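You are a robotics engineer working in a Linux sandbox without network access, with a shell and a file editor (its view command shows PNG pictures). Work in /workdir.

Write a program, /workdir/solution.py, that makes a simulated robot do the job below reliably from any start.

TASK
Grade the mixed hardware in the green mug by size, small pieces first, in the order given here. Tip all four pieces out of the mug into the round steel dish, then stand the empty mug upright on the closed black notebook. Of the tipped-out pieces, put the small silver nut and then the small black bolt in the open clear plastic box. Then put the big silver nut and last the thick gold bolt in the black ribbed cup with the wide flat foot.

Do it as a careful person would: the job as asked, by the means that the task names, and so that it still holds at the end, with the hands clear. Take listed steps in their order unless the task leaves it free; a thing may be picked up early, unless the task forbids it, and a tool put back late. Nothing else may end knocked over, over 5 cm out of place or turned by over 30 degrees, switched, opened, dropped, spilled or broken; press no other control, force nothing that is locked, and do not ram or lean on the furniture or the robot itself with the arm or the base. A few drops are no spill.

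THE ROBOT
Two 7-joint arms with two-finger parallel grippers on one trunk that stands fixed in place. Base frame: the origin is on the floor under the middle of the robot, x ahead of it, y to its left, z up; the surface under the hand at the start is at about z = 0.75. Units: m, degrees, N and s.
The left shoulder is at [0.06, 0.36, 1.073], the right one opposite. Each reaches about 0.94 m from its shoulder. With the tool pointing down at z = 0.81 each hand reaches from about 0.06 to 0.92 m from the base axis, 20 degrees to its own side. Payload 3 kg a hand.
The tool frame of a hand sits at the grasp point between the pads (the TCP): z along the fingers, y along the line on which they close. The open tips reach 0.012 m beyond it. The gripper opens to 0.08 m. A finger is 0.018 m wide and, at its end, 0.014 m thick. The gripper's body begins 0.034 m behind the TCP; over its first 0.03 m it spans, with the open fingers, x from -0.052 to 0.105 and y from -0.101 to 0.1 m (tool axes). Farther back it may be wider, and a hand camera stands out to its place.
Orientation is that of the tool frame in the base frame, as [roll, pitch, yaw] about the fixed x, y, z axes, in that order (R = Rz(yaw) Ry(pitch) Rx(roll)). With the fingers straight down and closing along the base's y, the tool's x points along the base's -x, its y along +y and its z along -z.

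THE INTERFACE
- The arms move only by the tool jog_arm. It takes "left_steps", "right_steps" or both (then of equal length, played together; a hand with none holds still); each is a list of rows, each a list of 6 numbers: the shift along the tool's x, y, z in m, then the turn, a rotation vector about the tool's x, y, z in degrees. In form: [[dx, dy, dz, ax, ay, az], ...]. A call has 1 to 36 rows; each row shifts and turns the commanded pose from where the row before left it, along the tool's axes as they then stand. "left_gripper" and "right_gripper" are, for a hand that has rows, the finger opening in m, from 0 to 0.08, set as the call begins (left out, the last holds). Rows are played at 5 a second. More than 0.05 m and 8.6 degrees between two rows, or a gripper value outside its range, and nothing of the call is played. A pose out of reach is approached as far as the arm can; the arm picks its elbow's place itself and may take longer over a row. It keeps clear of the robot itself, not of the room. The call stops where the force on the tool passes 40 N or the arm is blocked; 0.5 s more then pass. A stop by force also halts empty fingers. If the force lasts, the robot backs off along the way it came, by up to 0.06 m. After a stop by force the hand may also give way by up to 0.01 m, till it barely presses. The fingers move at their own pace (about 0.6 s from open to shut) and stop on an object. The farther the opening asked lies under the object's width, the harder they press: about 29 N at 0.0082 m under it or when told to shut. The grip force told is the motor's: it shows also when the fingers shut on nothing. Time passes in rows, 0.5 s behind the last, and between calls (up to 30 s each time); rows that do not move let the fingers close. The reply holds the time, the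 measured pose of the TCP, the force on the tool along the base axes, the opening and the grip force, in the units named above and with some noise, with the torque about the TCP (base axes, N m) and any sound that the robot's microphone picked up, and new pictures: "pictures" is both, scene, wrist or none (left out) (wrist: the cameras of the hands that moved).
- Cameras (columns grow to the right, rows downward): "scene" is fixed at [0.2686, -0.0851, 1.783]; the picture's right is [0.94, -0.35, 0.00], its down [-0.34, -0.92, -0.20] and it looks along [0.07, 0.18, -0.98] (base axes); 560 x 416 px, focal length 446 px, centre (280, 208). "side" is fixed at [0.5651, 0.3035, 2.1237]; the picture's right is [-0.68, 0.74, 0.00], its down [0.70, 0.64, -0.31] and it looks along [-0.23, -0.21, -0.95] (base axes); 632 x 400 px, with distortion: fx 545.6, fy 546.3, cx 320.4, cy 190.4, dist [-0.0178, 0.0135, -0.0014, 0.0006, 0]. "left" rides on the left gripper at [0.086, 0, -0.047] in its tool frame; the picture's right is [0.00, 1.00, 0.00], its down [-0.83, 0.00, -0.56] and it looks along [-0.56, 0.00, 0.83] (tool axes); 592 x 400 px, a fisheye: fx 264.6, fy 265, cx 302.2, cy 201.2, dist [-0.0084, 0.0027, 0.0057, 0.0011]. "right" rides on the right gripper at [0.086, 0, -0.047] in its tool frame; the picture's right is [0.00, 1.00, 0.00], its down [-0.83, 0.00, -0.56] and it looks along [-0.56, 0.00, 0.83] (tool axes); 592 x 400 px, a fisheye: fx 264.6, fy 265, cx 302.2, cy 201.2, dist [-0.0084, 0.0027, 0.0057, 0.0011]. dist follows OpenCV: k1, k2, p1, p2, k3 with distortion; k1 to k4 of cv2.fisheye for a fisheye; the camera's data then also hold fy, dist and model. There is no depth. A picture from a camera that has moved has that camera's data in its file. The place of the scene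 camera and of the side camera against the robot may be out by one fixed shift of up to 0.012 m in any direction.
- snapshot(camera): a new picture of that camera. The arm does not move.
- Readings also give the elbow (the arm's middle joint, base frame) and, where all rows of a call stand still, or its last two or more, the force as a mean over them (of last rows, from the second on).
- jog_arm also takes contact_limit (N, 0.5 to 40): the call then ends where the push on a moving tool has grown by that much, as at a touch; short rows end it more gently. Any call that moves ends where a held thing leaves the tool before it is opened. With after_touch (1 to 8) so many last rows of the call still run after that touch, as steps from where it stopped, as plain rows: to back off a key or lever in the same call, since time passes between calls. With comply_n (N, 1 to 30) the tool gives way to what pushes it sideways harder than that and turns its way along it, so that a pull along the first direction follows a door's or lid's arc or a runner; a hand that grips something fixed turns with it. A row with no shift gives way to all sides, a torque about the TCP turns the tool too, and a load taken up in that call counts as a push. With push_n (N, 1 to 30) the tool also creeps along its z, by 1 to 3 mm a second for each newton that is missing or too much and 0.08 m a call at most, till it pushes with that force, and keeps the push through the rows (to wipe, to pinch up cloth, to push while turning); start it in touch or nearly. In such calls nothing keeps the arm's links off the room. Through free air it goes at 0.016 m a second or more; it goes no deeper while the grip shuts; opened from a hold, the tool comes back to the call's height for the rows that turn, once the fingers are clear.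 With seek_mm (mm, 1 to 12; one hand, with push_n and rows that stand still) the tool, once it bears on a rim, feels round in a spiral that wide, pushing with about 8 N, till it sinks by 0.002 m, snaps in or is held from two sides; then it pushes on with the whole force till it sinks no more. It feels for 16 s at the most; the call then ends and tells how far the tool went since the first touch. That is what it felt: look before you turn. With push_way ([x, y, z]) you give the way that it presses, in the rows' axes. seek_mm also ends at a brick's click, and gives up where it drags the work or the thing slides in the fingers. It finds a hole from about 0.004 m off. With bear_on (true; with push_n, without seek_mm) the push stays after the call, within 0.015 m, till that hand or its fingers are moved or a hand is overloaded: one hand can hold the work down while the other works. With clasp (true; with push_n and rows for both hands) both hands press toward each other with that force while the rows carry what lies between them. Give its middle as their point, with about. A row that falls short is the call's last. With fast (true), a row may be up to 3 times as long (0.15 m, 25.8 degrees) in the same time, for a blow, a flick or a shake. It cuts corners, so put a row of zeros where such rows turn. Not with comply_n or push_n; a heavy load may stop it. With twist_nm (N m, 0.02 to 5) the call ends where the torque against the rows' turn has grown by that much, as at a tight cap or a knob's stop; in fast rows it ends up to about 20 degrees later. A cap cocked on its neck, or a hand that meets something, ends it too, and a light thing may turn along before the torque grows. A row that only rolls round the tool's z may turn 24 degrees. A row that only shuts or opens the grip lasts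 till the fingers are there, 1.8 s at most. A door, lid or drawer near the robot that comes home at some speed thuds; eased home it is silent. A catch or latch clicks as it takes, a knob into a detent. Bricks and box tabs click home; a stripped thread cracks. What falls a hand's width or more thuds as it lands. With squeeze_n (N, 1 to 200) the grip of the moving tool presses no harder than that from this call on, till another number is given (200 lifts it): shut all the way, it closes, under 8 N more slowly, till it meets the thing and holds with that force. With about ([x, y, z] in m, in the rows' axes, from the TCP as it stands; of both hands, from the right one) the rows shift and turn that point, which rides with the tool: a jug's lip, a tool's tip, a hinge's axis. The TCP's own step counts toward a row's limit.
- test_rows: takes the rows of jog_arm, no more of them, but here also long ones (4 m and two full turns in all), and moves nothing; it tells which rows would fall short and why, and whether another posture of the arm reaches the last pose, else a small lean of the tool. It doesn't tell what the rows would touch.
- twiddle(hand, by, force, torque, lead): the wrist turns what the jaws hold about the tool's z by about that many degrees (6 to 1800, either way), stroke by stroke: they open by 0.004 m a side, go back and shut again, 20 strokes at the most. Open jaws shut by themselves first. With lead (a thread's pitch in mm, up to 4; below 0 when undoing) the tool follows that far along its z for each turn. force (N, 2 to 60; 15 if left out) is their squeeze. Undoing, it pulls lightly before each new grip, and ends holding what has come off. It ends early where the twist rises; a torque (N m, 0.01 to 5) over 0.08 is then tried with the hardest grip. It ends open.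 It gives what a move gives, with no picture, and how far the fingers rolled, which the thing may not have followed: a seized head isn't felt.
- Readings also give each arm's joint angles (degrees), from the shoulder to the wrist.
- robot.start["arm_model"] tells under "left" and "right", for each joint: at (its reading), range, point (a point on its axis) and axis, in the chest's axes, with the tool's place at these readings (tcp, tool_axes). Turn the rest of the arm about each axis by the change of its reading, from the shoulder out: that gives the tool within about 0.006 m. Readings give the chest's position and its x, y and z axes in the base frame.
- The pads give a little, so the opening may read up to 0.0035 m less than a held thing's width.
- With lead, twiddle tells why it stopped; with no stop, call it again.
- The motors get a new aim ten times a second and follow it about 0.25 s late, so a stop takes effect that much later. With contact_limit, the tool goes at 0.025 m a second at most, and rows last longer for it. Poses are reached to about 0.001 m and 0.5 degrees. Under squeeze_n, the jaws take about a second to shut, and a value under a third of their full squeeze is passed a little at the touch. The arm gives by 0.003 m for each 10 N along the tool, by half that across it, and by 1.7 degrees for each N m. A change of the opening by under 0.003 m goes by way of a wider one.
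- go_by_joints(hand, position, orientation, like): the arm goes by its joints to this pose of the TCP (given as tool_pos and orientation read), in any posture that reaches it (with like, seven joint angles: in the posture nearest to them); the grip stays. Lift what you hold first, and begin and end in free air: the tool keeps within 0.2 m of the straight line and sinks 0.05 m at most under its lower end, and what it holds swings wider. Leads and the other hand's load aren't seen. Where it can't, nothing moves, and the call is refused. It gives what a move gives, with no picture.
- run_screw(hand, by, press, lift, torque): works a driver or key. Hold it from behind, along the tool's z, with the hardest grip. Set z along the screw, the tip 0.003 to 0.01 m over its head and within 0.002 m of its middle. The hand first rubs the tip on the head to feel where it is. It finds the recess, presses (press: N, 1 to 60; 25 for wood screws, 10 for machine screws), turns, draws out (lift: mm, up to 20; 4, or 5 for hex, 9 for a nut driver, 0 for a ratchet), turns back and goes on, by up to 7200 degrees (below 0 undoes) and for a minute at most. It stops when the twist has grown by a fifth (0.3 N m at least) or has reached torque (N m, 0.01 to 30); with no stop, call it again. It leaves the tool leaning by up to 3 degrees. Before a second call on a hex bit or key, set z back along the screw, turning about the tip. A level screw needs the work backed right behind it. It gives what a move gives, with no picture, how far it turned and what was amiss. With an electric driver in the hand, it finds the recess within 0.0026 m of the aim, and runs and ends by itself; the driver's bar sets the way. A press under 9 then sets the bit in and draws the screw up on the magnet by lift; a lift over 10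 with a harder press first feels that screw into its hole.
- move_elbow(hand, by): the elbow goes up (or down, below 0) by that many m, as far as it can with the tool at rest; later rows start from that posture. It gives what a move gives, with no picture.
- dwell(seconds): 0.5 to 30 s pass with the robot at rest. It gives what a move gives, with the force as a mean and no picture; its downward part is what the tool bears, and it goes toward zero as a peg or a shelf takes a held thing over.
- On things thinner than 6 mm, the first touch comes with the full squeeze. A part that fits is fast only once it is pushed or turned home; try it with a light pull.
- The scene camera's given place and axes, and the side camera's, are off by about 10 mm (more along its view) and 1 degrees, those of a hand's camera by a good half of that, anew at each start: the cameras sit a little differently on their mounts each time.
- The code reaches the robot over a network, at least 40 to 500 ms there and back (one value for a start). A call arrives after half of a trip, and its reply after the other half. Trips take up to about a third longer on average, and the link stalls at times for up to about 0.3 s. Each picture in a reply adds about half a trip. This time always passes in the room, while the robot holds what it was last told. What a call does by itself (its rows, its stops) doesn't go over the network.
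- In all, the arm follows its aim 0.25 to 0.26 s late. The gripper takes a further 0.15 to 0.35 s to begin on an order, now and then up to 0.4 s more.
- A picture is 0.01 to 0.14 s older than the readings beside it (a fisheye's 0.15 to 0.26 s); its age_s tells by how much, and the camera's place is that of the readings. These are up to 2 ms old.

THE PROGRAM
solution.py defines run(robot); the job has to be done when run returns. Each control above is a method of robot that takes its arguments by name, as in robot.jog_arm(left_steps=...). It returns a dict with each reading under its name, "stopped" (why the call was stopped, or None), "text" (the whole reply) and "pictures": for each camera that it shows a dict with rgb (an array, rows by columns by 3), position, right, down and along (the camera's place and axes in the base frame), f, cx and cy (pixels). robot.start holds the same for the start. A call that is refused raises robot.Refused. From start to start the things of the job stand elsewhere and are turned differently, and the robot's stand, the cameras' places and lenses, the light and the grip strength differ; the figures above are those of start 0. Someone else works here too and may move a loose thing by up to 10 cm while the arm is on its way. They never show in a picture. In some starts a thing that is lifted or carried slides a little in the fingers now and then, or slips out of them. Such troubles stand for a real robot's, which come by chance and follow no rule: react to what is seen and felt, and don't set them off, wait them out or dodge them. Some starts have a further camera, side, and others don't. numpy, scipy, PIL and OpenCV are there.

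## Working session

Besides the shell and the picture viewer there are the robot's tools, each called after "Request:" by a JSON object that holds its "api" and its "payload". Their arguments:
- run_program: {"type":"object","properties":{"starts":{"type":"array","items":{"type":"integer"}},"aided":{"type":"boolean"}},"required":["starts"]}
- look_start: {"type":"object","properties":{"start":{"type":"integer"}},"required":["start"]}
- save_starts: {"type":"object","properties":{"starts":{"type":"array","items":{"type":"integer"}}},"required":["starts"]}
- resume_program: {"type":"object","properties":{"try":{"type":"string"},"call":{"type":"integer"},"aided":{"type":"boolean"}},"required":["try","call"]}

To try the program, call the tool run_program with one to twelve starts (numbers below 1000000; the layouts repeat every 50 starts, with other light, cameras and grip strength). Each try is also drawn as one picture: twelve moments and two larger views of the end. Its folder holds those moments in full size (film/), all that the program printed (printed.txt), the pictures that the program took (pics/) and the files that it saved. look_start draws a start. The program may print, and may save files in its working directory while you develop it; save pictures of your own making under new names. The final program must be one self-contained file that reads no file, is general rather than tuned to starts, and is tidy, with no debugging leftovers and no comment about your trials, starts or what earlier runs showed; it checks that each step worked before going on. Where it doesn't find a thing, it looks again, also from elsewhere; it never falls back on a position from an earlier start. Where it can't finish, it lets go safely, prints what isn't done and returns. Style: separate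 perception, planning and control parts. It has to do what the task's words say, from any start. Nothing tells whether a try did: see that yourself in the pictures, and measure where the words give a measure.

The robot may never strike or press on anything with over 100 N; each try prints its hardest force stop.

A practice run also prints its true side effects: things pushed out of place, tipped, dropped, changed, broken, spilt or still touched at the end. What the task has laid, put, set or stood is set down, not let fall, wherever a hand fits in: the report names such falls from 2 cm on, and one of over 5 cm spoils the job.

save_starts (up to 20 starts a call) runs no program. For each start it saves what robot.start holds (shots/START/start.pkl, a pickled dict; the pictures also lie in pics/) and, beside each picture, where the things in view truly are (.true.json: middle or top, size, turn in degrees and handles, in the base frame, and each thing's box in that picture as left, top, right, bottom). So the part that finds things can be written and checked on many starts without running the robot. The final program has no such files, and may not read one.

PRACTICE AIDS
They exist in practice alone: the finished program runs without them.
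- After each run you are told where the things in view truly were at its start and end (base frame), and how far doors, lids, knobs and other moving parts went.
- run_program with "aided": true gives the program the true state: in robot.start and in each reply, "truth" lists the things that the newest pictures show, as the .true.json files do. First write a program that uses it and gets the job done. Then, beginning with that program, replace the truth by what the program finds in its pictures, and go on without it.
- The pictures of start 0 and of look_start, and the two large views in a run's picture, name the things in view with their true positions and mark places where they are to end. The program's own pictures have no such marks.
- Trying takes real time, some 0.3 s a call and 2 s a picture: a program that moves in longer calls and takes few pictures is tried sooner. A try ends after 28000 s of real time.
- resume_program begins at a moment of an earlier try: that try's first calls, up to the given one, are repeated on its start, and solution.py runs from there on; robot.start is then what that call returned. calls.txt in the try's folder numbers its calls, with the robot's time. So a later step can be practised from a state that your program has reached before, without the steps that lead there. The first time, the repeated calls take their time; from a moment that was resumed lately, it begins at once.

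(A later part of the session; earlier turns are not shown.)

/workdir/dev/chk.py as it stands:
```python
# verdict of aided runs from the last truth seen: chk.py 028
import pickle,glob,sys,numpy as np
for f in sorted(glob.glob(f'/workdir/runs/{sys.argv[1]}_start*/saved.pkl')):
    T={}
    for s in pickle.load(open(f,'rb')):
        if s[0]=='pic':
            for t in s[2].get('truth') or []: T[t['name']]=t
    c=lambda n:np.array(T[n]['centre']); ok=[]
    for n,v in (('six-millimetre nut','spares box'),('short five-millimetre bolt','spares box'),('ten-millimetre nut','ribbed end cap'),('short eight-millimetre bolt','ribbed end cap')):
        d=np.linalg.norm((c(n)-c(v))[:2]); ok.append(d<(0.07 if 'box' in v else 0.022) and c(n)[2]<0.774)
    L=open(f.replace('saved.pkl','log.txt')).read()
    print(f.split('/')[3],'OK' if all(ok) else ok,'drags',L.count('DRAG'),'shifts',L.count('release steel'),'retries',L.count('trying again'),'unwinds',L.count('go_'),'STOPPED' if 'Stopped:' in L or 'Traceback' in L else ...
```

```bash
cd /workdir; python3 dev/chk.py 030; cat dev/hooks.py; cat dev/lg.sh; sed -n 1,200p runs/030_start256/log.txt | cut -c1-200 | sed -n 25,110p
```

```text
030_start250 OK drags 0 shifts 1 retries 0 unwinds 0 
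030_start251 OK drags 0 shifts 1 retries 0 unwinds 0 
030_start252 OK drags 0 shifts 0 retries 0 unwinds 0 
030_start253 OK drags 1 shifts 1 retries 0 unwinds 0 
030_start254 OK drags 0 shifts 2 retries 1 unwinds 0 
030_start255 OK drags 2 shifts 2 retries 0 unwinds 1 
030_start256 [np.False_, np.False_, np.False_, np.False_] drags 2 shifts 4 retries 17 unwinds 5 STOPPED
030_start257 OK drags 1 shifts 0 retries 0 unwinds 0 
030_start258 OK drags 0 shifts 1 retries 0 unwinds 0 
030_start259 OK drags 1 shifts 1 retries 1 unwinds 0 
030_start260 OK drags 0 shifts 1 retries 0 unwinds 0 
030_start261 OK drags 0 shifts 0 retries 0 unwinds 0 


# ---- development hooks (not part of the final program) ----
import pickle as _pk, time as _time, traceback as _tb, builtins as _bi
np.set_printoptions(precision=1, suppress=True, linewidth=200)
_log = open('log.txt', 'w'); _T = {}; _now = [0.0, 0]; _saved = []
_NAMES = {SMALL_NUT: 'six-millimetre nut', BLACK_BOLT: 'short five-millimetre bolt', BIG_NUT: 'ten-millimetre nut', GOLD_BOLT: 'short eight-millimetre bolt',
          MUG: 'mug', DISH: 'steel parts dish', NOTEBOOK: 'notebook', BOX: 'spares box', CUP: 'ribbed end cap'}
def _L(*a): _bi.print('%3d %5.1f' % (_now[1], _now[0]), *a, file=_log, flush=True)
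def print(*a): _L('PRINT', *a); _bi.print('%.0f' % _now[0], *a)
class _Robot:
    def __init__(s, r): s._r = r; s.start = r.start; s.Refused = r.Refused; s._take(r.start)
    def _take(s, r):
        _now[0] = r['time_s']; r['_call'] = _now[1]
        for t in r.get('truth') or []: _T[t['name']] = t
        if r.get('pictures'):
            q = {k: v for k, v in r.items() if k not in ('text', 'pictures', 'arm_model')}
            q['pictures'] = {k: {**p, 'rgb': cv2.imencode('.png', p['rgb'])[1]} for k, p in r['pictures'].items() if k in ('left', 'right')}
            _saved.append(('pic', _now[1], q))
    def __getattr__(s, n):
        def call(**k):
            r = getattr(s._r, n)(**k); _now[1] += 1; s._take(r)
            for side in ('left', 'right'):
                if side + '_steps' in k or k.get('hand') == side:
                    _L('  .', side[0], n[:3], len(k.get(side + '_steps', [])), {a: b for a, b in k.items() if a in ('contact_limit', 'push_n', side + '_gripper')} or '', np.array(r[side + '_tool_pos']) * 1e3,
                       'w%.1f' % (r[side + '_width'] * 1e3), 'f', np.array(r[side + '_contact_force']), 'q', np.round(r[side + '_joint angles']).astype(int), 'PIC' if r.get('pictures') else '', (r['stopped'] or '')[:70])
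            return r
        return call
_vi = View.__init__
def _view_init(self, reply, side, mount=np.zeros(6)): _vi(self, reply, side, mount); self.key = (reply['_call'], side)
View.__init__ = _view_init
def _true(x):
    t = _T.get(_NAMES.get(x))
    if not t: return None
    c = np.array(t['centre'])
    if x is MUG and t.get('handles'): c = c - 0.019 * unit(at(np.subtract(t['handles'][0], t['centre']), 0))
    return c
def _wrap(name, after):
    f = globals()[name]
    def g(*a, **k):
        t = _time.process_time(); r = f(*a, **k); after(r, _time.process_time() - t, *a, **k); return r
    globals()[name] = g
def _a_thing(r, dt, views, shape, middle, reach, yaws, enough, taken=()):
    c = _true(shape); _saved.append(('thing', _now[1], [v.key for v in views], shape.name, middle, reach, r and (r.foot, r.yaw, r.score), c))
    _L('find', shape.name, len(views), 'r%.2f z%.0f' % (reach, middle[2] * 1e3), 'NONE' if r is None else '%.2f' % r.score + ' at %s' % (r.foot[:2] * 1e3) + (' err %s' % ((r.foot - c)[:2] * 1e3) if c is not None else ''))
def _a_pieces(r, dt, views, kinds, site):
    _saved.append(('pieces', _now[1], [v.key for v in views], [k.name for k in kinds], (site.shape.name, site.foot, site.yaw), {k.name: (p.middle, p.axes, p.score) for k, p in r.items()}, {k.name: _true(k) for k in kinds}))
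    for k in kinds:
        c = _true(k); p = r.get(k)
        _L('piece', site.shape.name, '|', k.name, 'UNSEEN' if p is None else '%.2f tilt %.0f' % (p.score, np.degrees(np.arccos(0.99999 * p.axes[2, 2]))) + ' at %s' % ((p.middle - site.floor) * 1e3),
           '' if c is None else ('err %s' % ((p.middle - c) * 1e3) if p else 'true %s' % ((c - site.floor) * 1e3)))
_wrap('best_match', _a_thing); _wrap('find_pieces', _a_pieces)
_wrap('calibrate', lambda r, dt, views, table: (_saved.append(('mount', views[0].key[1], r[0])), _L('calib', r[0] * 1e3, r[1] * 1e3)))
_wrap('plan_grasp', lambda r, dt, reach, piece, *a: _L('grasp', piece.kind.name, r and 'firm' * int(r.firm) + ' cost %.1f width %.1f open %.1f at %s lean %.0f' % (r.cost, r.width * 1e3, r.opening * 1e3, r.pose[0] * 1e3, np.degrees(np.arccos(-0.999999 * r.pose[1][2, 2]))), '%.1fs' % dt))
_wrap('plan_release', lambda r, dt, reach, grasp, opening, vessel, *a: _L('release', vessel.shape.name, r and 'at %s tips %.1f lean %.0f' % ((r[0] - vessel.floor) * 1e3, (r[0][2] - TIP - vessel.floor[2]) * 1e3, np.degrees(np.arccos(-0.999999 * r[1][2, 2]))), '%.1fs' % dt))
_wrap('plan_drag', lambda r, dt, reach, piece, *a: _L('DRAG', piece.kind.name, r and (r[0][0] * 1e3, r[1] * 1e3)))
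_wrap('mug_in_hand', lambda r, dt, view, hold: _L('inhand', 'pivot %.0f' % np.degrees(Rotation.from_matrix(r[1] @ hold[1].T).magnitude()), 'tilt %.0f' % np.degrees(np.arccos((view.tool[1] @ r[1])[2, 2])), 'true', _T.get('mug', {}).get('tilt')))
_wrap('best_silhouette', lambda r, dt, view, poses: _L('silhouette %.2f' % r[1], (poses[r[0]][0] - poses[len(poses) // 2][0]) * 1e3))
_wrap('is_there', lambda r, dt, view, thing: r or _L('NOT THERE', thing.shape.name, 'err', (thing.foot - _true(thing.shape))[:2] * 1e3))
_wrap('mug_is_empty', lambda r, dt, *a: _L('empty', r))
_wrap('handle_side', lambda r, dt, *a: _L('handle', r))
_run = run
def run(robot):
    try: _run(_Robot(robot))
    except Exception: _L(_tb.format_exc()); _bi.print(_tb.format_exc()[-400:])
    finally: _pk.dump(_saved, open('saved.pkl', 'wb')); _L('END')
#!/bin/bash
# brief log
grep -v -E "^ *[0-9]+ +[0-9.]+   \. [lr] jog [0-9]+ +(\{'(left|right)_gripper': 0.08\})? *\[.*\] +(PIC)? *$" /workdir/runs/$1/log.txt | grep -v -E "calib|find .*r0.0[23].*at|_gripper.*PIC|r0.50|handle" | sed -E "s/ q \[[^]]*\]//; s/ f \[[^]]*\]//; s/stopped in row ([0-9]+).*/STOP\1/; s/(left|right)_gripper/g/; s/(0\.[0-9]{4})[0-9]+/\1/; s/ +/ /g; s/steel dish \| //; s/silver //; s/small black/black/; s/thick //; s/contact_limit/c/; s/\[ /[/g; s/ jog//; s/[{}']//g; s/^ ?([0-9]+) [0-9.]+/\1/" | cut -c1-${2:-130}
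  9  61.0   . r jog 16 {'right_gripper': 0.036} [ 380.3 -208.   870.5] w35.6 f [-0.3  0.6  0.6] q [  33    1  -22  153   49   54 -150] PIC 
  9  61.0 silhouette 0.95 [-2. -4.  0.]
 10  63.7   . r jog 9 {'contact_limit': 4.0} [ 382.4 -209.3  834.5] w35.6 f [0.1 0.1 0.4] q [  32    8  -20  152   55   52 -156]  
 11  65.5   . r jog 3 {'right_gripper': 0.0} [ 382.3 -209.3  834.9] w6.4 f [-0.6 -0.1  2.7] q [  32    8  -20  151   54   53 -156]  
 12  67.4   . r jog 5  [ 381.  -209.5  895.4] w6.3 f [-0.3  0.5 -3.3] q [  32   -4  -21  154   45   56 -146]  
 13  70.8   . r jog 13  [336.2 -49.3 925.3] w6.3 f [-0.1  0.6 -3.4] q [  41   -9    8  154   -5   32 -120] PIC 
 13  70.8 find steel dish 1 r0.12 z750 0.39 at [390.  92.] err [-1. -2.]
 13  70.8 silhouette 0.95 [-1.2  0.1  1.7]
 13  70.8 inhand pivot 2 tilt 43 true 45
 14  76.1   . r jog 19  [453.3  90.7 841.9] w6.3 f [ 0.1  0.9 -3.1] q [ 69  36  -8 108 -57  62 -41]  
 15  84.0   . r jog 36  [447.7  95.7 845.1] w6.3 f [ 0.4 -0.2 -3. ] q [ 74  40 -10 105 -61  72 -38]  
 16  90.7   . r jog 30  [441.6  98.7 846. ] w6.2 f [-0.6  0.1 -3.2] q [ 78  44 -12 102 -63  79 -36]  
 17  92.9   . r jog 7  [427.7 110.5 859.9] w6.2 f [ 1.2  0.2 -2.2] q [ 84  51 -14  96 -65  92 -35]  
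 18  96.0   . r jog 12  [468.5  82.  922.6] w6.2 f [ 0.4  0.  -3.3] q [ 43  20   6 116 -13  44 -87]  
 19  99.6   . r jog 14  [ 444.8 -282.4  925.8] w6.2 f [-0.3 -0.1 -2. ] q [  25  -14  -14  159  -12   31 -137] PIC 
 19  99.6 find black notebook 1 r0.12 z750 0.69 at [ 540.8 -161.2] err [-1.2  0.8]
 19  99.6 silhouette 0.92 [-0.6  0.2  2.1]
 19  99.6 inhand pivot 6 tilt 39 true 40
 20 106.5   . r jog 15  [ 576.9 -166.3  856.2] w6.3 f [ 0.   0.4 -3.2] q [  26   20  -10  129   69   36 -125]  
 21 108.3   . r jog 9 {'contact_limit': 4.0} [ 577.5 -166.6  850. ] w6.2 f [ 0.3  0.  -2.5] q [  26   21   -9  129   70   36 -126]  stopped in row 5 (right hand): the force on the tool changed by as m
 22 109.9   . r jog 3 {'right_gripper': 0.03} [ 577.7 -166.7  850.1] w30.2 f [-0.1 -0.3 -0.4] q [  26   21   -9  129   70   36 -126]  
 23 111.2   . r jog 3  [ 577.6 -165.9  900.5] w30.2 f [ 0.7  0.3 -0.9] q [  26   14  -11  130   62   38 -118]  
 24 114.6   . r jog 13 {'right_gripper': 0.08} [ 560.1 -143.5  917. ] w79.7 f [-0.4  0.8  1. ] q [ 47  17 -24 120   4  54 -24] PIC 
 24 114.6 find green mug 1 r0.12 z750 0.28 at [ 530.4 -182.8] err [-13.5 -21.8]
 24 114.6 find green mug 1 r0.12 z763 0.42 at [ 543.6 -161.2] err [-0.3 -0.2]
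 24 114.6 find black notebook 1 r0.12 z750 0.59 at [ 541.6 -156.8] err [-0.4  5.2]
 24 114.6 empty True
 25 122.4   . r jog 16  [ 399.8 -500.5 1099.9] w79.7 f [ 0.2 -0.3 -0.2] q [ 15 -40 -32 146 -21  71  19]  
 26 126.9   . l jog 19 {'left_gripper': 0.08} [413.1 106.1 820.9] w80.2 f [-0.5 -0.8 -0.1] q [ 15  13  18 146  11  26  54] PIC 
 27 130.4   . l jog 13 {'left_gripper': 0.08} [413.2  80.6 820. ] w80.2 f [-0.1  0.4  0.1] q [ 15  17  22 140  -8  35  16] PIC 
 28 133.9   . l jog 13 {'left_gripper': 0.08} [392.7  65.  820.9] w80.2 f [0.6 1.3 0.6] q [ 15  16  26 141 -26  34 -21] PIC 
 29 137.4   . l jog 13 {'left_gripper': 0.08} [369.   76.6 820.2] w80.2 f [ 1.1  0.8 -0.4] q [ 10  12  29 150 -44  22 -61] PIC 
 30 140.9   . l jog 13 {'left_gripper': 0.08} [365.4  99.8 821.3] w80.2 f [ 0.  -0.6  0.7] q [   1   11   30  156  -58    9 -112] PIC 
 30 140.9 find steel dish 5 r0.03 z750 0.65 at [392.   93.2] err [ 1.  -0.8]
 30 140.9 piece steel dish | small silver nut 0.45 tilt 1 at [-18.3  -6.2   2.7] err [ 0.7 -0.   0.4]
 30 140.9 piece steel dish | small black bolt 1.02 tilt 93 at [-40.  -34.    3.7] err [ 0.  -0.8  0.4]
 30 140.9 piece steel dish | big silver nut 0.42 tilt 4 at [18.7 46.9  4.7] err [0.7 0.1 0.4]
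 30 140.9 piece steel dish | thick gold bolt 0.91 tilt 94 at [-36.8   8.1   6.4] err [ 1.2 -0.7  1.1]
 30 140.9 grasp small silver nut firm cost 3.5 width 11.3 open 21.3 at [379.3  81.9 777. ] lean 0 0.2s
 31 152.7   . l jog 26 {'left_gripper': 0.021309812797724273} [379.   82.3 809.9] w21.2 f [ 0.1  0.3 -0.7] q [ 19  14  19 151 -16  17  10] PIC 
 32 155.0   . l jog 7 {'contact_limit': 3.0} [379.9  81.3 782.9] w21.2 f [-0.2 -1.4 -0.2] q [ 22  19  14 149 -21  13  14]  
 33 156.5   . l jog 4 {'contact_limit': 3.0} [378.6  81.6 776.9] w21.2 f [0.1 0.2 0.4] q [ 23  20  13 149 -22  12  15]  
 34 158.7   . l jog 3 {'left_gripper': 0.0} [378.6  81.6 777. ] w10.2 f [-0.2  0.2  0.2] q [ 23  20  13 149 -22  12  15]  
 35 160.0   . l jog 3  [379.1  82.5 809.6] w10.2 f [0.4 0.1 0.3] q [ 19  14  19 151 -16  16  10]  
 36 163.9   . l jog 16  [343.5 334.1 880.6] w10.2 f [0.2 0.3 0.7] q [ -1 -16   9 167  -1  43 -18] PIC 
 36 163.9 find clear box 1 r0.12 z750 0.48 at [325.2 345.6] err [ 0.2 -1.4]
 36 163.9 release clear box at [28.5  4.9 35.6] tips 23.6 lean 10 2.5s
 37 170.7   . l jog 10  [354.1 352.  848.6] w0.2 f [-0.2 -0.4 -1.4] q [  2  -9  -1 169   0  30 -59] PIC stopped in row 8 (left hand): the held thing left the tool; the comman
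 38 171.7   . l jog 1  [353.8 351.9 848.9] w0.2 f [-0.1 -0.5  0.1] q [  2  -9  -1 169   0  30 -59]  
 38 171.7 PRINT the small silver nut is not in the clear box: it has slipped from the fingers; trying again
 39 175.5   . l jog 15 {'left_gripper': 0.08} [297.7 316.1 863.2] w80.0 f [0.8 0.4 0.1] q [  15  -13   -1  168  -10   50 -105] PIC 
 40 178.4   . l jog 10 {'left_gripper': 0.08} [302.2 322.1 867.5] w80.0 f [0.  1.  0.5] q [ 10 -14   4 167  -9  51 -69] PIC 
 41 181.8   . l jog 13 {'left_gripper': 0.08} [343.3 332.  842.6] w80.0 f [-0.3  0.8  0. ] q [  0  -8   8 168  -5  33 -19] PIC 
 42 185.3   . l jog 13 {'left_gripper': 0.08} [344.8 357.9 844.6] w80.0 f [ 0.2  0.1 -0.3] q [ -6  -8   6 168  10  33  18] PIC 
 43 188.8   . l jog 13 {'left_gripper': 0.08} [305.1 371.7 851.7] w80.0 f [ 0.3  0.8 -0.9] q [-16 -10   9 167  14  48  69] PIC 
 43 188.8 find clear box 5 r0.03 z750 0.63 at [325.2 345.6] err [ 0.2 -1.4]
 43 188.8 piece clear box | small silver nut UNSEEN true [-31.2 185.4  -1.2]
 44 199.5   . l jog 36 {'left_gripper': 0.08} [359.6 152.3 876.9] w80.0 f [-0.3 -0.6  0.7] q [  36   -8   -1  163   -1   25 -132]  
 45 202.6   . l jog 12 {'left_gripper': 0.08} [370.4 109.2 820.7] w80.0 f [0.9 0.5 0.3] q [  41    8   -3  161   -3    0 -175] PIC 
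 46 206.1   . l jog 13 {'left_gripper': 0.08} [366.9  84.  820.4] w80.0 f [ 0.4  1.  -0.2] q [ 60  10 -19 155 -27  12 -92] PIC 
 47 209.6   . l jog 13 {'left_gripper': 0.08} [386.1  67.5 821. ] w80.0 f [-0.5 -0.8 -0.7] q [ 62  14 -18 145  -9  27 -48] PIC 
 48 213.1   . l jog 13 {'left_gripper': 0.08} [411.2  74.1 820.9] w80.0 f [0.4 0.7 0.5] q [ 63  17 -22 139  10  35 -12] PIC 
 49 216.5   . l jog 13 {'left_gripper': 0.08} [417.3  99.  820.4] w80.0 f [0.7 0.3 0.5] q [ 64  16 -27 142  28  33  25] PIC 
 49 216.5 find steel dish 5 r0.03 z750 0.65 at [392.   93.2] err [ 1.  -0.8]
 49 216.5 piece steel dish | small silver nut UNSEEN true [-98.  437.8 -11.7]
 49 216.5 piece steel dish | small black bolt 1.06 tilt 90 at [-39.9 -34.    4. ] err [ 0.1 -0.8  0.7]
 49 216.5 piece steel dish | big silver nut 0.45 tilt 3 at [18.7 46.5  4.6] err [ 0.7 -0.3  0.3]
 49 216.5 piece steel dish | thick gold bolt 1.00 tilt 93 at [-37.3   8.4   6.1] err [ 0.7 -0.4  0.8]
 50 227.0   . l jog 13 {'left_gripper': 0.08} [382.4 285.8 838.9] w80.0 f [0.5 0.9 1. ] q [ 69  -6 -60 166  10  22  53] PIC 
 51 230.5   . l jog 13 {'left_gripper': 0.08} [392.5 265.4 835.4] w80.0 f [ 0.  -0.4  0.5] q [ 70   2 -54 159   7  30   5] PIC 
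 52 233.9   . l jog 13 {'left_gripper': 0.08} [379.4 241.3 827.5] w80.0 f [0.3 0.3 0.6] q [ 79   2 -57 162 -11  25 -29] PIC 
 53 237.4   . l jog 13 {'left_gripper': 0.08} [345.6 246.6 827.8] w80.0 f [-0.4  0.9 -0.7] q [ 82  -5 -63 166 -34  26 -68] PIC 
 54 241.0   . l jog 14 {'left_gripper': 0.08} [322.7 269.5 836.7] w80.0 f [-0.2  0.  -0.6] q [  91  -24  -81  165  -43   44 -126] PIC 
 54 241.0 piece table | small silver nut UNSEEN true [-72.5 265.3   1.8]
 55 245.5   . l jog 11 {'left_gripper': 0.08} [431.9 335.6 839.5] w80.0 f [ 0.4 -0.2 -0.1] q [  98  -12 -104  160  -64   18  -89] PIC 
 56 248.9   . l jog 13 {'left_gripper': 0.08} [455.9 325.4 835.4] w80.0 f [ 0.2 -0.7  0.9] q [ 118  -14 -117  152  -48   32  -41] PIC 
 57 252.4   . l jog 13 {'left_gripper': 0.08} [477.1 339.9 826.9] w80.0 f [ 0.9 -0.1 -0.2] q [ 127  -19 -127  145  -34   38    1] PIC 
 58 255.9   . l jog 13 {'left_gripper': 0.08} [477.2 364.5 827.6] w80.0 f [-0.1  0.2 -0.2] q [ 127  -16 -132  147  -15   32   37] PIC 
 59 259.3   . l jog 13 {'left_gripper': 0.08} [455.1 377.6 838.5] w80.0 f [ 1.   0.  -0.4] q [ 125   -7 -130  156   12   22   70] PIC 
 59 259.3 piece table | small silver nut UNSEEN true [-159.8  179.1    1.8]
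 60 265.5   . l jog 17 {'left_gripper': 0.08} [222.  368.5 873. ] w80.0 f [ 0.4  1.4 -0.7] q [ 131   16 -134  168   15   71   32] PIC 
 61 267.4   . l jog 23 {'left_gripper': 0.08} [220.4 361.5 893.4] w80.0 f [ 0.   0.5 -0.3] q [ 132   46 -121  174   36   77    4] PIC 
 62 268.8   . l jog 3  [220.3 361.4 893.5] w80.0 f [-0.1 -1.  -0.6] q [ 132   46 -121  174   36   77    4]  
 63 269.8   . l jog 11  [220.2 361.1 893.6] w80.0 f [-0.7 -0.8 -0.7] q [ 131   48 -120  174   37   78    3]  
 64 273.7   . l jog 16 {'left_gripper': 0.08} [407.  464.8 827.4] w80.0 f [ 0.2 -0.2  0.6] q [ 63  18 -74 156  54  34  23] PIC 
 65 277.1   . l jog 13 {'left_gripper': 0.08} [426.9 449.9 827.7] w80.0 f [-0.1 -0.3  0.4] q [ 57  18 -66 152  35  36 -14] PIC 
```

View /workdir/runs/030_start256/film.png

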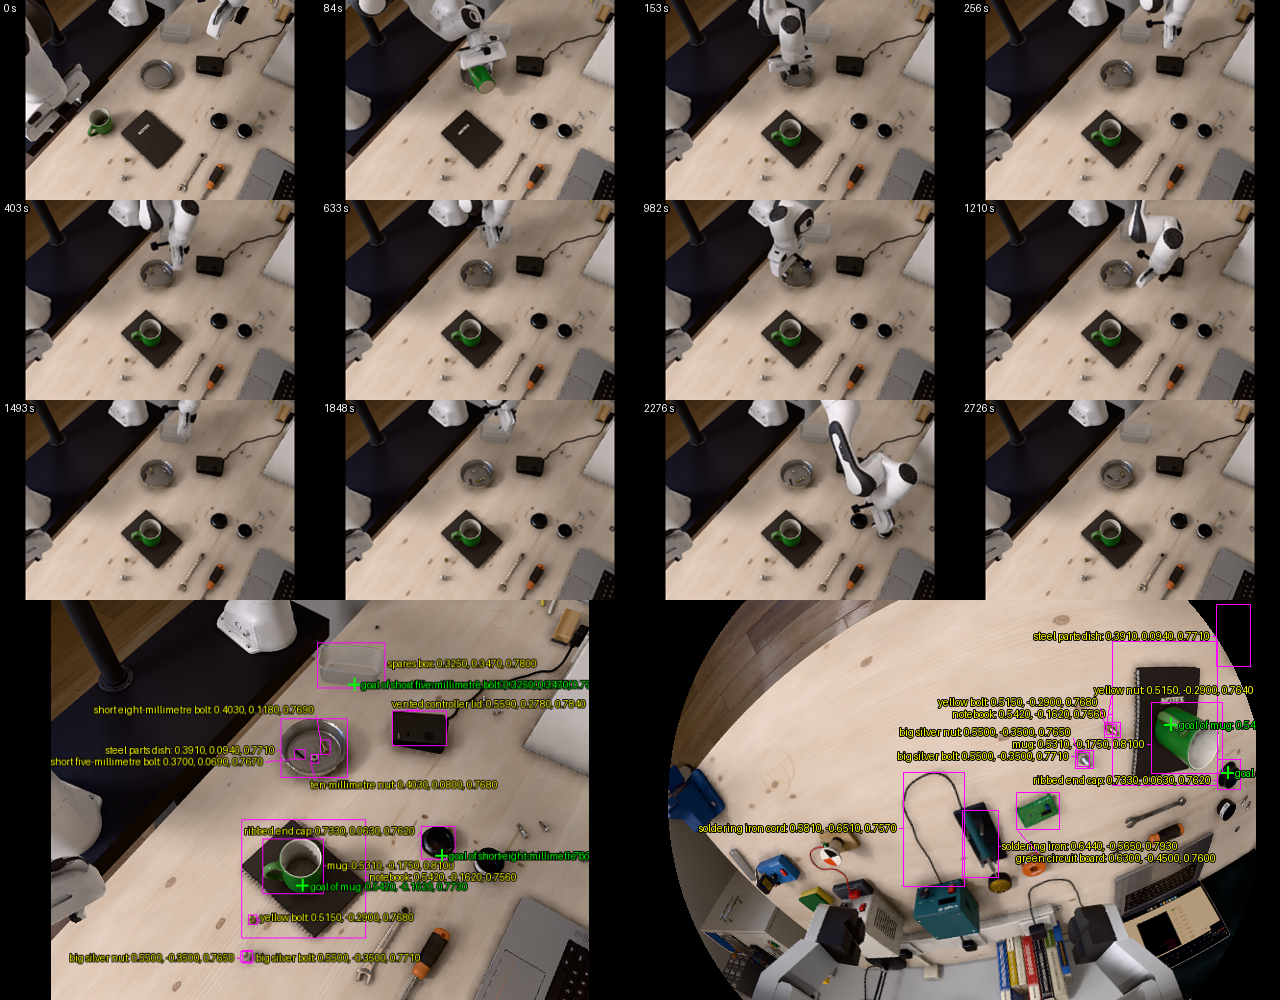

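```bash
cd /workdir; grep -E "piece (table|clear|black)|grasp|PRINT" runs/030_start256/log.txt | grep -v UNSEEN | cut -c1-170 | head -70
```

```text
 30 140.9 grasp small silver nut firm cost 3.5 width 11.3 open 21.3 at [379.3  81.9 777. ] lean 0 0.2s
 38 171.7 PRINT the small silver nut is not in the clear box: it has slipped from the fingers; trying again
 85 353.1 piece table | small silver nut 0.24 tilt 63 at [ 23.2 -22.1   6.1] err [ 108.5 -373.7    4.3]
 90 373.9 grasp small silver nut None 0.2s
 90 373.9 PRINT the small silver nut is not in the clear box: the small silver nut cannot be gripped where it lies; trying again
125 511.9 piece table | small silver nut 0.22 tilt 61 at [66.  -3.9  6.2] err [  74.5 -377.6    4.4]
135 552.6 grasp small silver nut None 0.1s
135 552.6 PRINT the small silver nut is not in the clear box: the small silver nut cannot be gripped where it lies; trying again
145 592.4 piece table | small silver nut 0.32 tilt 90 at [ -1.3 -62.3   5.3] err [  73.2 -439.9   17. ]
165 664.7 piece table | small silver nut 0.25 tilt 65 at [34.3 -6.2  5.8] err [  58.7 -470.4    4. ]
180 724.4 grasp small silver nut firm cost 0.0 width 5.2 open 15.2 at [367.2  91.1 777. ] lean 0 0.2s
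185 735.5 PRINT the small silver nut is not in the clear box: the fingers have missed the small silver nut; trying again
195 776.2 piece table | small silver nut 0.23 tilt 64 at [-20.6 -20.3   5.9] err [ 102.7 -373.6    4.1]
230 916.7 grasp small silver nut None 0.2s
230 916.7 PRINT the small silver nut is not in the clear box: the small silver nut cannot be gripped where it lies; trying again
240 961.2 piece table | small silver nut 0.37 tilt 98 at [-29.3 -65.4   5.7] err [  73.3 -439.    17.4]
240 961.2 grasp small silver nut firm cost 0.8 width 8.9 open 18.9 at [367.3  92.  777. ] lean 0 0.3s
245 977.7 PRINT the small silver nut is not in the clear box: the fingers have missed the small silver nut; trying again
260 1040.3 piece table | small silver nut 0.23 tilt 90 at [-49.3   8.7   5.7] err [ -76.  -430.3    3.9]
270 1080.1 piece table | small silver nut 0.27 tilt 62 at [  0.1 -26.5   5.8] err [ 123.4 -378.9    4. ]
290 1159.3 grasp small silver nut None 0.2s
290 1159.3 PRINT the small silver nut is not in the clear box: the small silver nut cannot be gripped where it lies; trying again
300 1202.5 piece table | small silver nut 0.22 tilt 90 at [-11.   -8.    5.2] err [ 112.5 -386.9   16.9]
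337 1346.3 grasp small silver nut  cost 5.3 width 7.8 open 17.7 at [403.8 135.5 777. ] lean 0 0.2s
342 1359.3 PRINT the small silver nut is not in the clear box: the fingers have missed the small silver nut; trying again
384 1526.8 PRINT the small silver nut is not in the clear box: the small silver nut is nowhere to be seen; trying again
389 1546.5 grasp thick gold bolt firm cost 0.2 width 8.4 open 17.2 at [355.3 102.1 777. ] lean 0 0.3s
403 1592.3 grasp big silver nut firm cost 4.6 width 19.1 open 27.2 at [408.5 132.7 777. ] lean 0 0.3s
417 1641.3 grasp small black bolt  cost 10.7 width 11.1 open 25.9 at [357.7  70.4 777. ] lean 0 0.2s
423 1662.2 PRINT the small silver nut is not in the clear box: the fingers have missed the small black bolt; trying again
428 1679.8 grasp small black bolt None 0.2s
467 1841.4 piece table | small silver nut 0.27 tilt 64 at [-59.5 -12.    6.2] err [ 102.9 -485.5   17.9]
479 1891.1 grasp small silver nut firm cost 2.1 width 11.8 open 21.8 at [396.5  50.  777. ] lean 0 0.2s
484 1904.6 PRINT the small silver nut is not in the clear box: the fingers have missed the small silver nut; trying again
509 2004.9 piece table | small silver nut 0.24 tilt 77 at [-31.  -59.5   5.9] err [ 122.  -458.4   17.6]
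514 2023.5 piece table | small silver nut 0.29 tilt 71 at [ 15.  -31.9   5.6] err [  67.9 -430.8   17.3]
531 2094.8 grasp small silver nut firm cost 0.6 width 7.8 open 18.0 at [361.9 100.2 777. ] lean 0 0.2s
536 2107.2 PRINT the small silver nut is not in the clear box: the fingers have missed the small silver nut; trying again
561 2208.7 piece table | small silver nut 0.23 tilt 65 at [ 53.5 -34.4   6.2] err [  71.4 -378.7    4.4]
566 2228.2 piece table | small silver nut 0.23 tilt 107 at [-48.1 -34.8   5.9] err [ 119.9 -465.6   17.6]
581 2290.0 grasp small silver nut None 0.3s
581 2290.0 PRINT the small silver nut is not in the clear box: the small silver nut cannot be gripped where it lies; trying again
626 2473.0 PRINT the small silver nut is not in the clear box: the small silver nut is nowhere to be seen; trying again
631 2493.0 grasp thick gold bolt firm cost 0.0 width 8.2 open 18.4 at [419.7  80.7 777. ] lean 0 0.4s
645 2540.1 grasp big silver nut firm cost 0.0 width 17.1 open 27.1 at [366.3 106.1 777. ] lean 0 0.3s
659 2586.8 grasp small black bolt firm cost 5.7 width 9.5 open 12.9 at [382.2  54.7 777. ] lean 0 0.2s
664 2607.1 PRINT the small silver nut is not in the clear box: the fingers have missed the small black bolt; trying again
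669 2624.7 grasp small black bolt firm cost 6.7 width 11.5 open 15.3 at [380.7  56.1 777. ] lean 0 0.2s
674 2644.2 PRINT the small silver nut is not in the clear box: the fingers have missed the small black bolt; trying again
679 2661.9 grasp small black bolt  cost 7.5 width 11.3 open 29.0 at [388.2  61.8 777. ] lean 0 0.2s
685 2683.3 PRINT the small silver nut is not in the clear box: the fingers have missed the small black bolt; trying again
690 2701.3 grasp small black bolt  cost 11.5 width 10.9 open 29.2 at [386.8  57.3 777. ] lean 0 0.3s
694 2721.2 PRINT Stopped: the small silver nut is not in the clear box. Not done: put the small silver nut in the clear box; put the small black bolt in the clear box; pu
```

```bash
cd /workdir; cat src/p0_base.py src/p1_view.py src/p4_pieces.py
```

```text
"""Tip the hardware out of the mug, stand the mug on the notebook and grade the pieces by size."""
import functools
import itertools
import operator
from dataclasses import dataclass

import cv2
import numpy as np
from scipy.optimize import least_squares
from scipy.spatial.transform import Rotation

# ======================================================================================
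# Geometry
# ======================================================================================

X, Y, UP = np.eye(3)
TIP = 0.012                                  # the finger tips lie this far beyond the TCP
PALM = 0.034                                 # and the palm this far behind it
PAD_HALF = 0.009                             # half the width of a finger
FINGER = 0.014                               # its thickness at the tip
FULL_OPEN = 0.08
CAMERA = np.array([0.086, 0.0, -0.047])      # the hand camera, in the tool frame


def unit(v):
    v = np.asarray(v, float)
    return v / np.maximum(np.linalg.norm(v, axis=-1, keepdims=True), 1e-12)


def turn(axis, degrees):
    return Rotation.from_rotvec(np.multiply.outer(degrees, axis), degrees=True).as_matrix()


def heading(degrees):
    a = np.radians(degrees)
    return np.stack([np.cos(a), np.sin(a), np.zeros_like(a)], -1)


def azimuth(v):
    return np.degrees(np.arctan2(v[1], v[0]))


def wrap(degrees, middle=0.0, period=360.0):
    """The equivalent angle that is nearest to middle."""
    return (degrees - middle + period / 2) % period + middle - period / 2


def at(point, z):
    return np.array([point[0], point[1], z])


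def apart(a, b):
    """Distance on the plan."""
    return float(np.hypot(a[0] - b[0], a[1] - b[1]))


def downward(yaw=0.0, pitch=0.0):
    """Fingers down with the camera behind them along yaw; pitch swings the camera up."""
    return turn(UP, yaw) @ turn(Y, pitch) @ np.diag([-1.0, 1.0, -1.0])


def camera_pose(eye, yaw, pitch):
    """The tool pose that puts the hand camera at eye."""
    axes = downward(yaw, pitch)
    return np.asarray(eye) - axes @ CAMERA, axes


# ======================================================================================
# Perception: pictures
# ======================================================================================

def blur(image, sigma):
    return cv2.GaussianBlur(image, (0, 0), sigma)


def disc(radius):
    return cv2.getStructuringElement(cv2.MORPH_ELLIPSE, (2 * int(radius) + 1,) * 2)


def fill_hull(image, pixels, value):
    cv2.fillConvexPoly(image, cv2.convexHull(np.round(pixels).astype(np.int32)), value)


def lookup(image, pixels, mode=cv2.INTER_LINEAR):
    """The image's values at a 2-D array of pixels; zero outside."""
    return cv2.remap(image, np.ascontiguousarray(pixels, np.float32), None, mode)


def tool_pose(reply, side):
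    return (np.array(reply[side + "_tool_pos"]),
            Rotation.from_euler("xyz", reply[side + "_orientation"], degrees=True).as_matrix())


class View:
    """A picture of a hand's fisheye camera, with the place that it was taken from."""

    def __init__(self, reply, side, mount=np.zeros(6)):
        picture = reply["pictures"][side]
        self.rgb = picture["rgb"]
        self.focal = np.array([picture["f"], picture["fy"]])
        self.middle = np.array([picture["cx"], picture["cy"]])
        self.lens = np.r_[picture["dist"][::-1], 1.0]
        self.given_eye = np.array(picture["position"])
        self.given_axes = Rotation.from_matrix(
            np.c_[picture["right"], picture["down"], picture["along"]]).as_matrix()
        self.tool = tool_pose(reply, side)
        self.opening = reply[side + "_width"]
        self.remount(mount)

    def remount(self, mount):
        """Applies the camera's error on its mount: a shift and a rotation vector."""
        self.eye = self.given_eye + self.given_axes @ mount[:3]
        self.axes = self.given_axes @ Rotation.from_rotvec(mount[3:6]).as_matrix()
        rows, columns = np.indices(self.rgb.shape[:2])
        clear = (np.hypot(columns - self.middle[0], rows - self.middle[1]) < 280).astype(np.uint8)
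        clear[:2] = 0
        outline = [(-0.003, 0.015), (0.017, 0.015), (0.032, -0.02), (0.032, -PALM), (-0.003, -PALM)]
        for sign in (-1, 1):
            finger = [(x, sign * (self.opening / 2 + y), z) for x in (-0.013, 0.013) for y, z in outline]
            fill_hull(clear, self.project(self.tool[0] + finger @ self.tool[1].T), 0)
        palm = self.project(self.tool[0] + self.tool[1] @ [0.022, 0.0, -PALM])
        clear[rows > palm[1] - 8 - 0.0006 * (columns - palm[0]) ** 2] = 0
        self.clear = clear

    def project(self, points):
        local = (np.asarray(points) - self.eye) @ self.axes
        radius = np.hypot(local[..., 0], local[..., 1]) + 1e-12
        angle = np.minimum(np.arctan2(radius, local[..., 2]), 1.5)
        scale = angle * np.polyval(self.lens, angle * angle) / radius
        return local[..., :2] * scale[..., None] * self.focal + self.middle


class Sheet:
    """A view redrawn as a map of a level square: rows run along y, columns along x."""

    def __init__(self, view, middle, half, pitch):
        self.eye, self.pitch = view.eye, pitch
        self.corner = np.asarray(middle) - [half, half, 0.0]
        rows, columns = np.indices((int(round(2 * half / pitch)) + 1,) * 2)
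        self.points = self.corner + pitch * np.dstack([columns, rows, 0 * rows])
        pixels = view.project(self.points)
        self.rgb = np.maximum(lookup(view.rgb.astype(np.float32), pixels, cv2.INTER_CUBIC), 0)
        self.log = np.log(self.rgb + 6)
        self.clear = lookup(view.clear, pixels, cv2.INTER_NEAREST)
        reach = np.linalg.norm(self.points - self.eye, axis=-1)
        self.grain = reach * reach / abs(self.eye[2] - self.corner[2]) / view.focal[0]

    def pixel(self, points):
        """Where points of any height appear on the map."""
        ray = points - self.eye
        on_plane = self.eye[:2] + ray[..., :2] * ((self.corner[2] - self.eye[2]) / ray[..., 2:])
        return (on_plane - self.corner[:2]) / self.pitch

    def edges(self, faint, sigma=1.0):
        """Sharp edges as (cos, sin) of twice their direction; contrast counts up to about faint."""
        smooth = blur(self.log, sigma)
        gy, gx = np.gradient(smooth, axis=(0, 1))
        xx, yy, xy = (gx * gx).mean(2), (gy * gy).mean(2), (gx * gy).mean(2)
        strength = np.sqrt(xx + yy) + 1e-6
        around = blur(strength, 2.5 * sigma)
        field = np.dstack([yy - xx, -2 * xy]) / (strength * (around + faint * 0.25 / sigma))[..., None]
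        field -= blur(field, 3.5 * sigma)
        return field * cv2.erode(self.clear, disc(3 * sigma))[..., None]


# ======================================================================================
# Perception: the nuts and bolts
# ======================================================================================

class Hardware:
    """The shape of a hexagon nut or bolt. Its z is its axis; a bolt's head is at the low end.
    Each row of edges is a short piece of edge: its middle, its run, the normals of the faces that meet
    there, and the radius by which a round shank's outline stands off its axis."""

    def __init__(self, name, flats, height, bore=0.0, shank=0.0, length=0.0, tint=None, enough=0.0):
        self.name, self.flats, self.height, self.shank, self.tint = name, flats, height, shank, tint
        self.length, self.enough, self.narrowest = height + length, enough, shank or height
        low, end = -self.length / 2, self.length / 2
        high = low + height
        sides = heading(np.arange(6) * 60.0)
        corners = heading(np.arange(6) * 60.0 + 30) * flats / np.sqrt(3) * 0.98
        spacing = flats / 6.5
        edges = []

        def line(a, b, first, second, radius=0.0):
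            count = max(2, int(round(np.linalg.norm(b - a) / spacing)))
            for part in (np.arange(count) + 0.5) / count:
                edges.append(np.r_[a + part * (b - a), (b - a) / count, first, second, radius])

        def ring(radius, z, face):
            for angle in np.arange(12) * 30.0:
                along = heading(angle + 90) * np.pi * radius / 6
                edges.append(np.r_[at(radius * heading(angle), z), along, face, face, 0.0])

        for i in range(6):
            line(at(corners[i - 1], low), at(corners[i], low), sides[i], -UP)
            line(at(corners[i - 1], high), at(corners[i], high), sides[i], UP)
            line(at(corners[i], low), at(corners[i], high), sides[i], sides[(i + 1) % 6])
        self.parts = [np.vstack([corners + low * UP, corners + high * UP])]
        if shank:
            for radius in (-shank / 2, shank / 2):
                line(high * UP, end * UP, UP, -UP, radius)
            ring(shank / 2 * 0.9, end, UP)
            rod = heading(np.arange(8) * 45.0) * shank / 2
            self.parts.append(np.vstack([rod + high * UP, rod + end * UP]))
        else:
            ring(bore / 2, low, -UP)
            ring(bore / 2, high, UP)
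        self.edges = np.array(edges, np.float32)
        self.hull = np.vstack(self.parts)
        self.core = np.outer(np.linspace(low + 0.002, end - 0.002, 8), UP).astype(np.float32)
        self.skin = np.vstack([self._skin(part) for part in self.parts])

    @staticmethod
    def _skin(part):
        """Points about a millimetre apart on the side of a prism."""
        low, high = np.split(part, 2)
        share = np.linspace(0, 1, 6, endpoint=False)[:, None, None]
        loop = (low + share * (np.roll(low, 1, 0) - low)).reshape(-1, 3)
        rise = high[0, 2] - low[0, 2]
        return np.vstack([loop + z * UP for z in np.linspace(0, rise, int(rise / 0.0015) + 2)])

    def attitudes(self):
        """A coarse set of the ways in which it may lie or lean, as rotation matrices."""
        if self.shank:
            table = [(95, 360, 36, (30,)), (65, 360, 18, (30,)), (120, 360, 18, (30,)),
                     (35, 360, 10, (30,)), (150, 360, 10, (30,)), (0, 60, 3, (0,))]
        else:
            table = [(0, 60, 5, (0,)), (90, 180, 15, (0,)), (25, 360, 10, (0, 30)), (55, 360, 12, (0, 30))]
        return np.array([turn(UP, yaw) @ turn(Y, tilt) @ turn(UP, roll) for tilt, span, count, rolls in table
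                         for yaw in np.arange(count) * span / count for roll in rolls], np.float32)


SMALL_NUT = Hardware("small silver nut", 0.010, 0.005, bore=0.0051, enough=0.22)
BIG_NUT = Hardware("big silver nut", 0.017, 0.008, bore=0.0086, enough=0.18)
BLACK_BOLT = Hardware("small black bolt", 0.008, 0.0035, shank=0.005, length=0.025, tint="black", enough=0.65)
GOLD_BOLT = Hardware("thick gold bolt", 0.013, 0.0053, shank=0.008, length=0.030, tint="gold", enough=0.5)


@dataclass
class Piece:
    """A nut or bolt where it has been found."""
    kind: Hardware
    middle: np.ndarray
    axes: np.ndarray
    score: float

    def placed(self, points):
        return self.middle + points @ self.axes.T

    def cloud(self):
        return self.placed(self.kind.skin)

    @property
    def bottom(self):
        return self.placed(self.kind.hull)[:, 2].min()

    @property
    def stands(self):
        """Whether a bolt stands on end, or a nut on edge."""
        return abs(self.axes[2, 2]) > 0.8 if self.kind.shank else abs(self.axes[2, 2]) < 0.5


def gap_between(a, b):
    return np.linalg.norm(a.cloud()[::3, None] - b.cloud()[None, ::3], axis=-1).min()


def lies_deep(piece, vessel):
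    """Whether a piece has come down into a vessel, and is not perched on its rim or on another piece."""
    return piece.bottom < vessel.floor[2] + 0.013 and piece.middle[2] < vessel.rim[2] + 0.002


class CloseUp(Sheet):
    """A fine map of a spot with loose hardware, with the cues that the pieces are fitted to."""

    def __init__(self, view, middle, half):
        super().__init__(view, middle, half, 0.0004)
        self.fields = {"coarse": self.edges(0.3, 1.9), "fine": self.edges(0.2, 1.0)}
        smooth = blur(self.log, 1.0)
        yellow = smooth @ np.float32([-0.55, 1.0, -0.45])
        yellow -= np.median(yellow[self.clear > 0]) if self.clear.any() else 0.0
        bright = smooth.mean(2)
        dark = cv2.morphologyEx(bright, cv2.MORPH_CLOSE, np.ones((33, 33), np.uint8)) - bright
        gold = np.clip(yellow / 0.12 - 0.4, 0, 1) * (smooth[..., 0] > smooth[..., 1] - 0.05)
        self.tints = {"gold": gold * self.clear, "black": np.clip(dark / 0.6 - 0.8, 0, 1) * (1 - gold) * self.clear}
        self.taken = np.zeros(bright.shape, np.float32)

    def explain(self, piece):
        """Takes a fitted piece out of the cues, so that no other is fitted to it."""
        cover = np.zeros(self.clear.shape, np.uint8)
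        for part in piece.kind.parts:
            fill_hull(cover, self.pixel(piece.placed(part)), 1)
        self.taken = np.maximum(self.taken, cover)
        for field in self.fields.values():
            field[cv2.dilate(cover, disc(1)) > 0] = 0

    def ignore(self, loop):
        """Takes the edge along a known closed line out of the cues."""
        line = cv2.polylines(np.zeros_like(self.clear), [np.round(self.pixel(loop)).astype(np.int32)], True, 1, 7)
        for field in self.fields.values():
            field[line > 0] *= 0.3

    def agreement(self, kind, middles, axes, scale):
        """For each pose: edge support, length of visible edge, and share of the wanted tint."""
        edges = kind.edges
        offset = (middles - self.eye).astype(np.float32)
        towards = unit(np.einsum("hi,hij->hj", -offset, axes)).astype(np.float32)
        seen = (towards @ edges[:, 6:9].T > 0) | (towards @ edges[:, 9:12].T > 0)
        rays = offset[:, :, None] + (axes.reshape(-1, 3) @ edges[:, :3].T).reshape(len(axes), 3, -1)
        along = (axes.reshape(-1, 3) @ edges[:, 3:6].T).reshape(rays.shape)
        if kind.shank:
            rays += unit(np.cross(axes[:, :, 2], offset)).astype(np.float32)[:, :, None] * edges[:, 12]
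        sx, sy = rays[:, 0] / rays[:, 2], rays[:, 1] / rays[:, 2]
        depth = np.float32((self.corner[2] - self.eye[2]) / self.pitch)
        foot = ((self.eye - self.corner)[:2] / self.pitch).astype(np.float32)
        field = cv2.remap(self.fields[scale], foot[0] + depth * sx, foot[1] + depth * sy, cv2.INTER_LINEAR)
        tx, ty = along[:, 0] - sx * along[:, 2], along[:, 1] - sy * along[:, 2]
        size = np.sqrt(tx * tx + ty * ty) + np.float32(1e-7)
        support = (seen * ((tx * tx - ty * ty) * field[..., 0] + 2 * tx * ty * field[..., 1]) / size).sum(1)
        core = self.pixel(middles[:, None] + np.swapaxes(axes @ kind.core.T, 1, 2))
        tint = lookup(self.tints[kind.tint], core).mean(1) if kind.tint else -0.1 * lookup(self.taken, core).mean(1)
        return support, (seen * size).sum(1), tint


def pose_scores(maps, kind, spots, axes, scale):
    """Scores poses given as spots (x, y, height of the lowest point over the floor) and axes."""
    lowest = (axes[:, 2] @ kind.hull.T).min(1)
    middles = spots + np.outer(maps[0].corner[2] - lowest, UP)
    scores = np.empty(len(spots))
    for i in range(0, len(spots), 2000):
        part = slice(i, i + 2000)
        support, length, tint = np.mean([m.agreement(kind, middles[part], axes[part], scale) for m in maps], 0)
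        usual = 0.4 * np.linalg.norm(kind.edges[:, 3:6], axis=1).sum()
        scores[part] = support / np.sqrt(length * usual) + 0.6 * tint
    return scores - 12 * np.abs(spots[:, 2]), middles


def likely_spots(maps, kind, radius):
    """The places that show something like this piece; a bolt may also lie on top of another piece."""
    floor = maps[0].points[::4, ::4]
    inside = np.linalg.norm(floor - maps[0].points.mean((0, 1)), axis=-1) < radius
    if kind.tint:
        cues, heights, count = [m.tints[kind.tint] for m in maps], (0.004, 0.011, 0.018), 150
    else:
        cues = [blur(np.linalg.norm(m.fields["fine"], axis=2) ** 2, 0.35 * kind.flats / m.pitch) for m in maps]
        heights, count = (0.7 * kind.height,), 900
    interest = np.max([np.mean([lookup(cue, m.pixel(floor + z * UP)) for cue, m in zip(cues, maps)], 0)
                       for z in heights], 0)
    spots = floor[inside][np.argsort(-interest[inside])[:count]] * [1, 1, 0]
    return np.vstack([spots, spots + 0.013 * UP]) if kind.shank else spots


def fit_piece(maps, kind, radius):
    """The pose of this piece that agrees best with all the maps."""
    places, attitudes = likely_spots(maps, kind, radius), kind.attitudes()
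    spots, axes = np.repeat(places, len(attitudes), 0), np.tile(attitudes, (len(places), 1, 1))
    for some, keep in ((maps[::2], 4000), (maps, 400)):
        best = np.argsort(-pose_scores(some, kind, spots, axes, "coarse")[0])[:keep]
        spots, axes = spots[best], axes[best]
    rank = [np.sum(np.linalg.norm(spots[:i] - spot, axis=1) < 0.005) for i, spot in enumerate(spots)]
    seeds = np.flatnonzero(np.array(rank) < 10)[:48]
    spots, axes = spots[seeds], axes[seeds]
    random = np.random.default_rng(0)
    nod = 0.003 / kind.length if kind.shank else 0.18
    for step, size in enumerate(np.geomspace(1.0, 0.12, 20)):
        shape = (len(spots), 30, 3)
        change = random.normal(size=(2,) + shape) * (random.random((2,) + shape) < 0.6) * size
        change[:, :, 0] = 0
        tried = spots[:, None] + 0.0012 * change[0]
        tried[..., 2] = np.maximum(tried[..., 2], -0.0015)
        twist = change[1] * [nod, nod, 0.2]
        turned = axes[:, None] @ Rotation.from_rotvec(twist.reshape(-1, 3)).as_matrix().reshape(shape + (3,))
        tried, turned = tried.reshape(-1, 3), turned.reshape(-1, 3, 3).astype(np.float32)
        scores, middles = pose_scores(maps, kind, tried, turned, "coarse" if step < 5 else "fine")
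        best = scores.reshape(shape[:2]).argmax(1) + shape[1] * np.arange(shape[0])
        best = best[np.argsort(-scores[best])[:48 if step < 11 else 12]]
        spots, axes = tried[best], turned[best]
    return Piece(kind, middles[best[0]], axes[0].astype(float), float(scores[best[0]]))


def find_pieces(views, kinds, site):
    """Those of these kinds that lie on the floor of a site. The big and the clear ones are fitted first."""
    radius = site.shape.walls[0].half_x
    maps = [CloseUp(view, site.floor, radius + 0.03) for view in views]
    if site.shape is not PATCH:
        for m in maps:
            m.ignore(site.foot + site.shape.base.points(90) @ turn(UP, site.yaw).T)
    paling = 0.65 if site.shape is BOX else 1.0      # the box's high walls keep the camera far from its floor
    found, fits, wanted = {}, {}, list(kinds)
    while wanted:
        big = [kind for kind in wanted if kind in (GOLD_BOLT, BIG_NUT)]
        fits = {kind: fits.get(kind) or fit_piece(maps, kind, radius) for kind in big or wanted}
        piece = fits.pop(max(fits, key=lambda kind: fits[kind].score - kind.enough))
        wanted.remove(piece.kind)
        if piece.score > paling * piece.kind.enough and site.holds(piece.middle):
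            found[piece.kind] = piece
            for m in maps:
                m.explain(piece)
            fits = {kind: fit for kind, fit in fits.items() if gap_between(fit, piece) > 0.004}
    floating = min([piece.bottom - site.floor[2] for piece in found.values()] + [0.0045])
    for piece in found.values():                     # the lowest piece truly lies on the floor
        piece.middle = piece.middle - floating * UP
    return found


def mug_is_empty(view, mug):
    """Whether the floor of the mug is plain."""
    sheet = Sheet(view, mug.floor, 0.04, 0.0007)
    bright = sheet.log.mean(2)
    sight = sheet.points + (view.eye - sheet.points) * (mug.rim[2] - mug.floor[2]) / (view.eye[2] - mug.floor[2])
    floor = (mug.distance(sheet.points, MUG.walls[0]) < -0.007) & (mug.distance(sight, MUG.walls[1]) < -0.005)
    return np.abs(blur(bright, 1.2) - blur(bright, 3.5))[floor].max(initial=0.0) < 0.22
```

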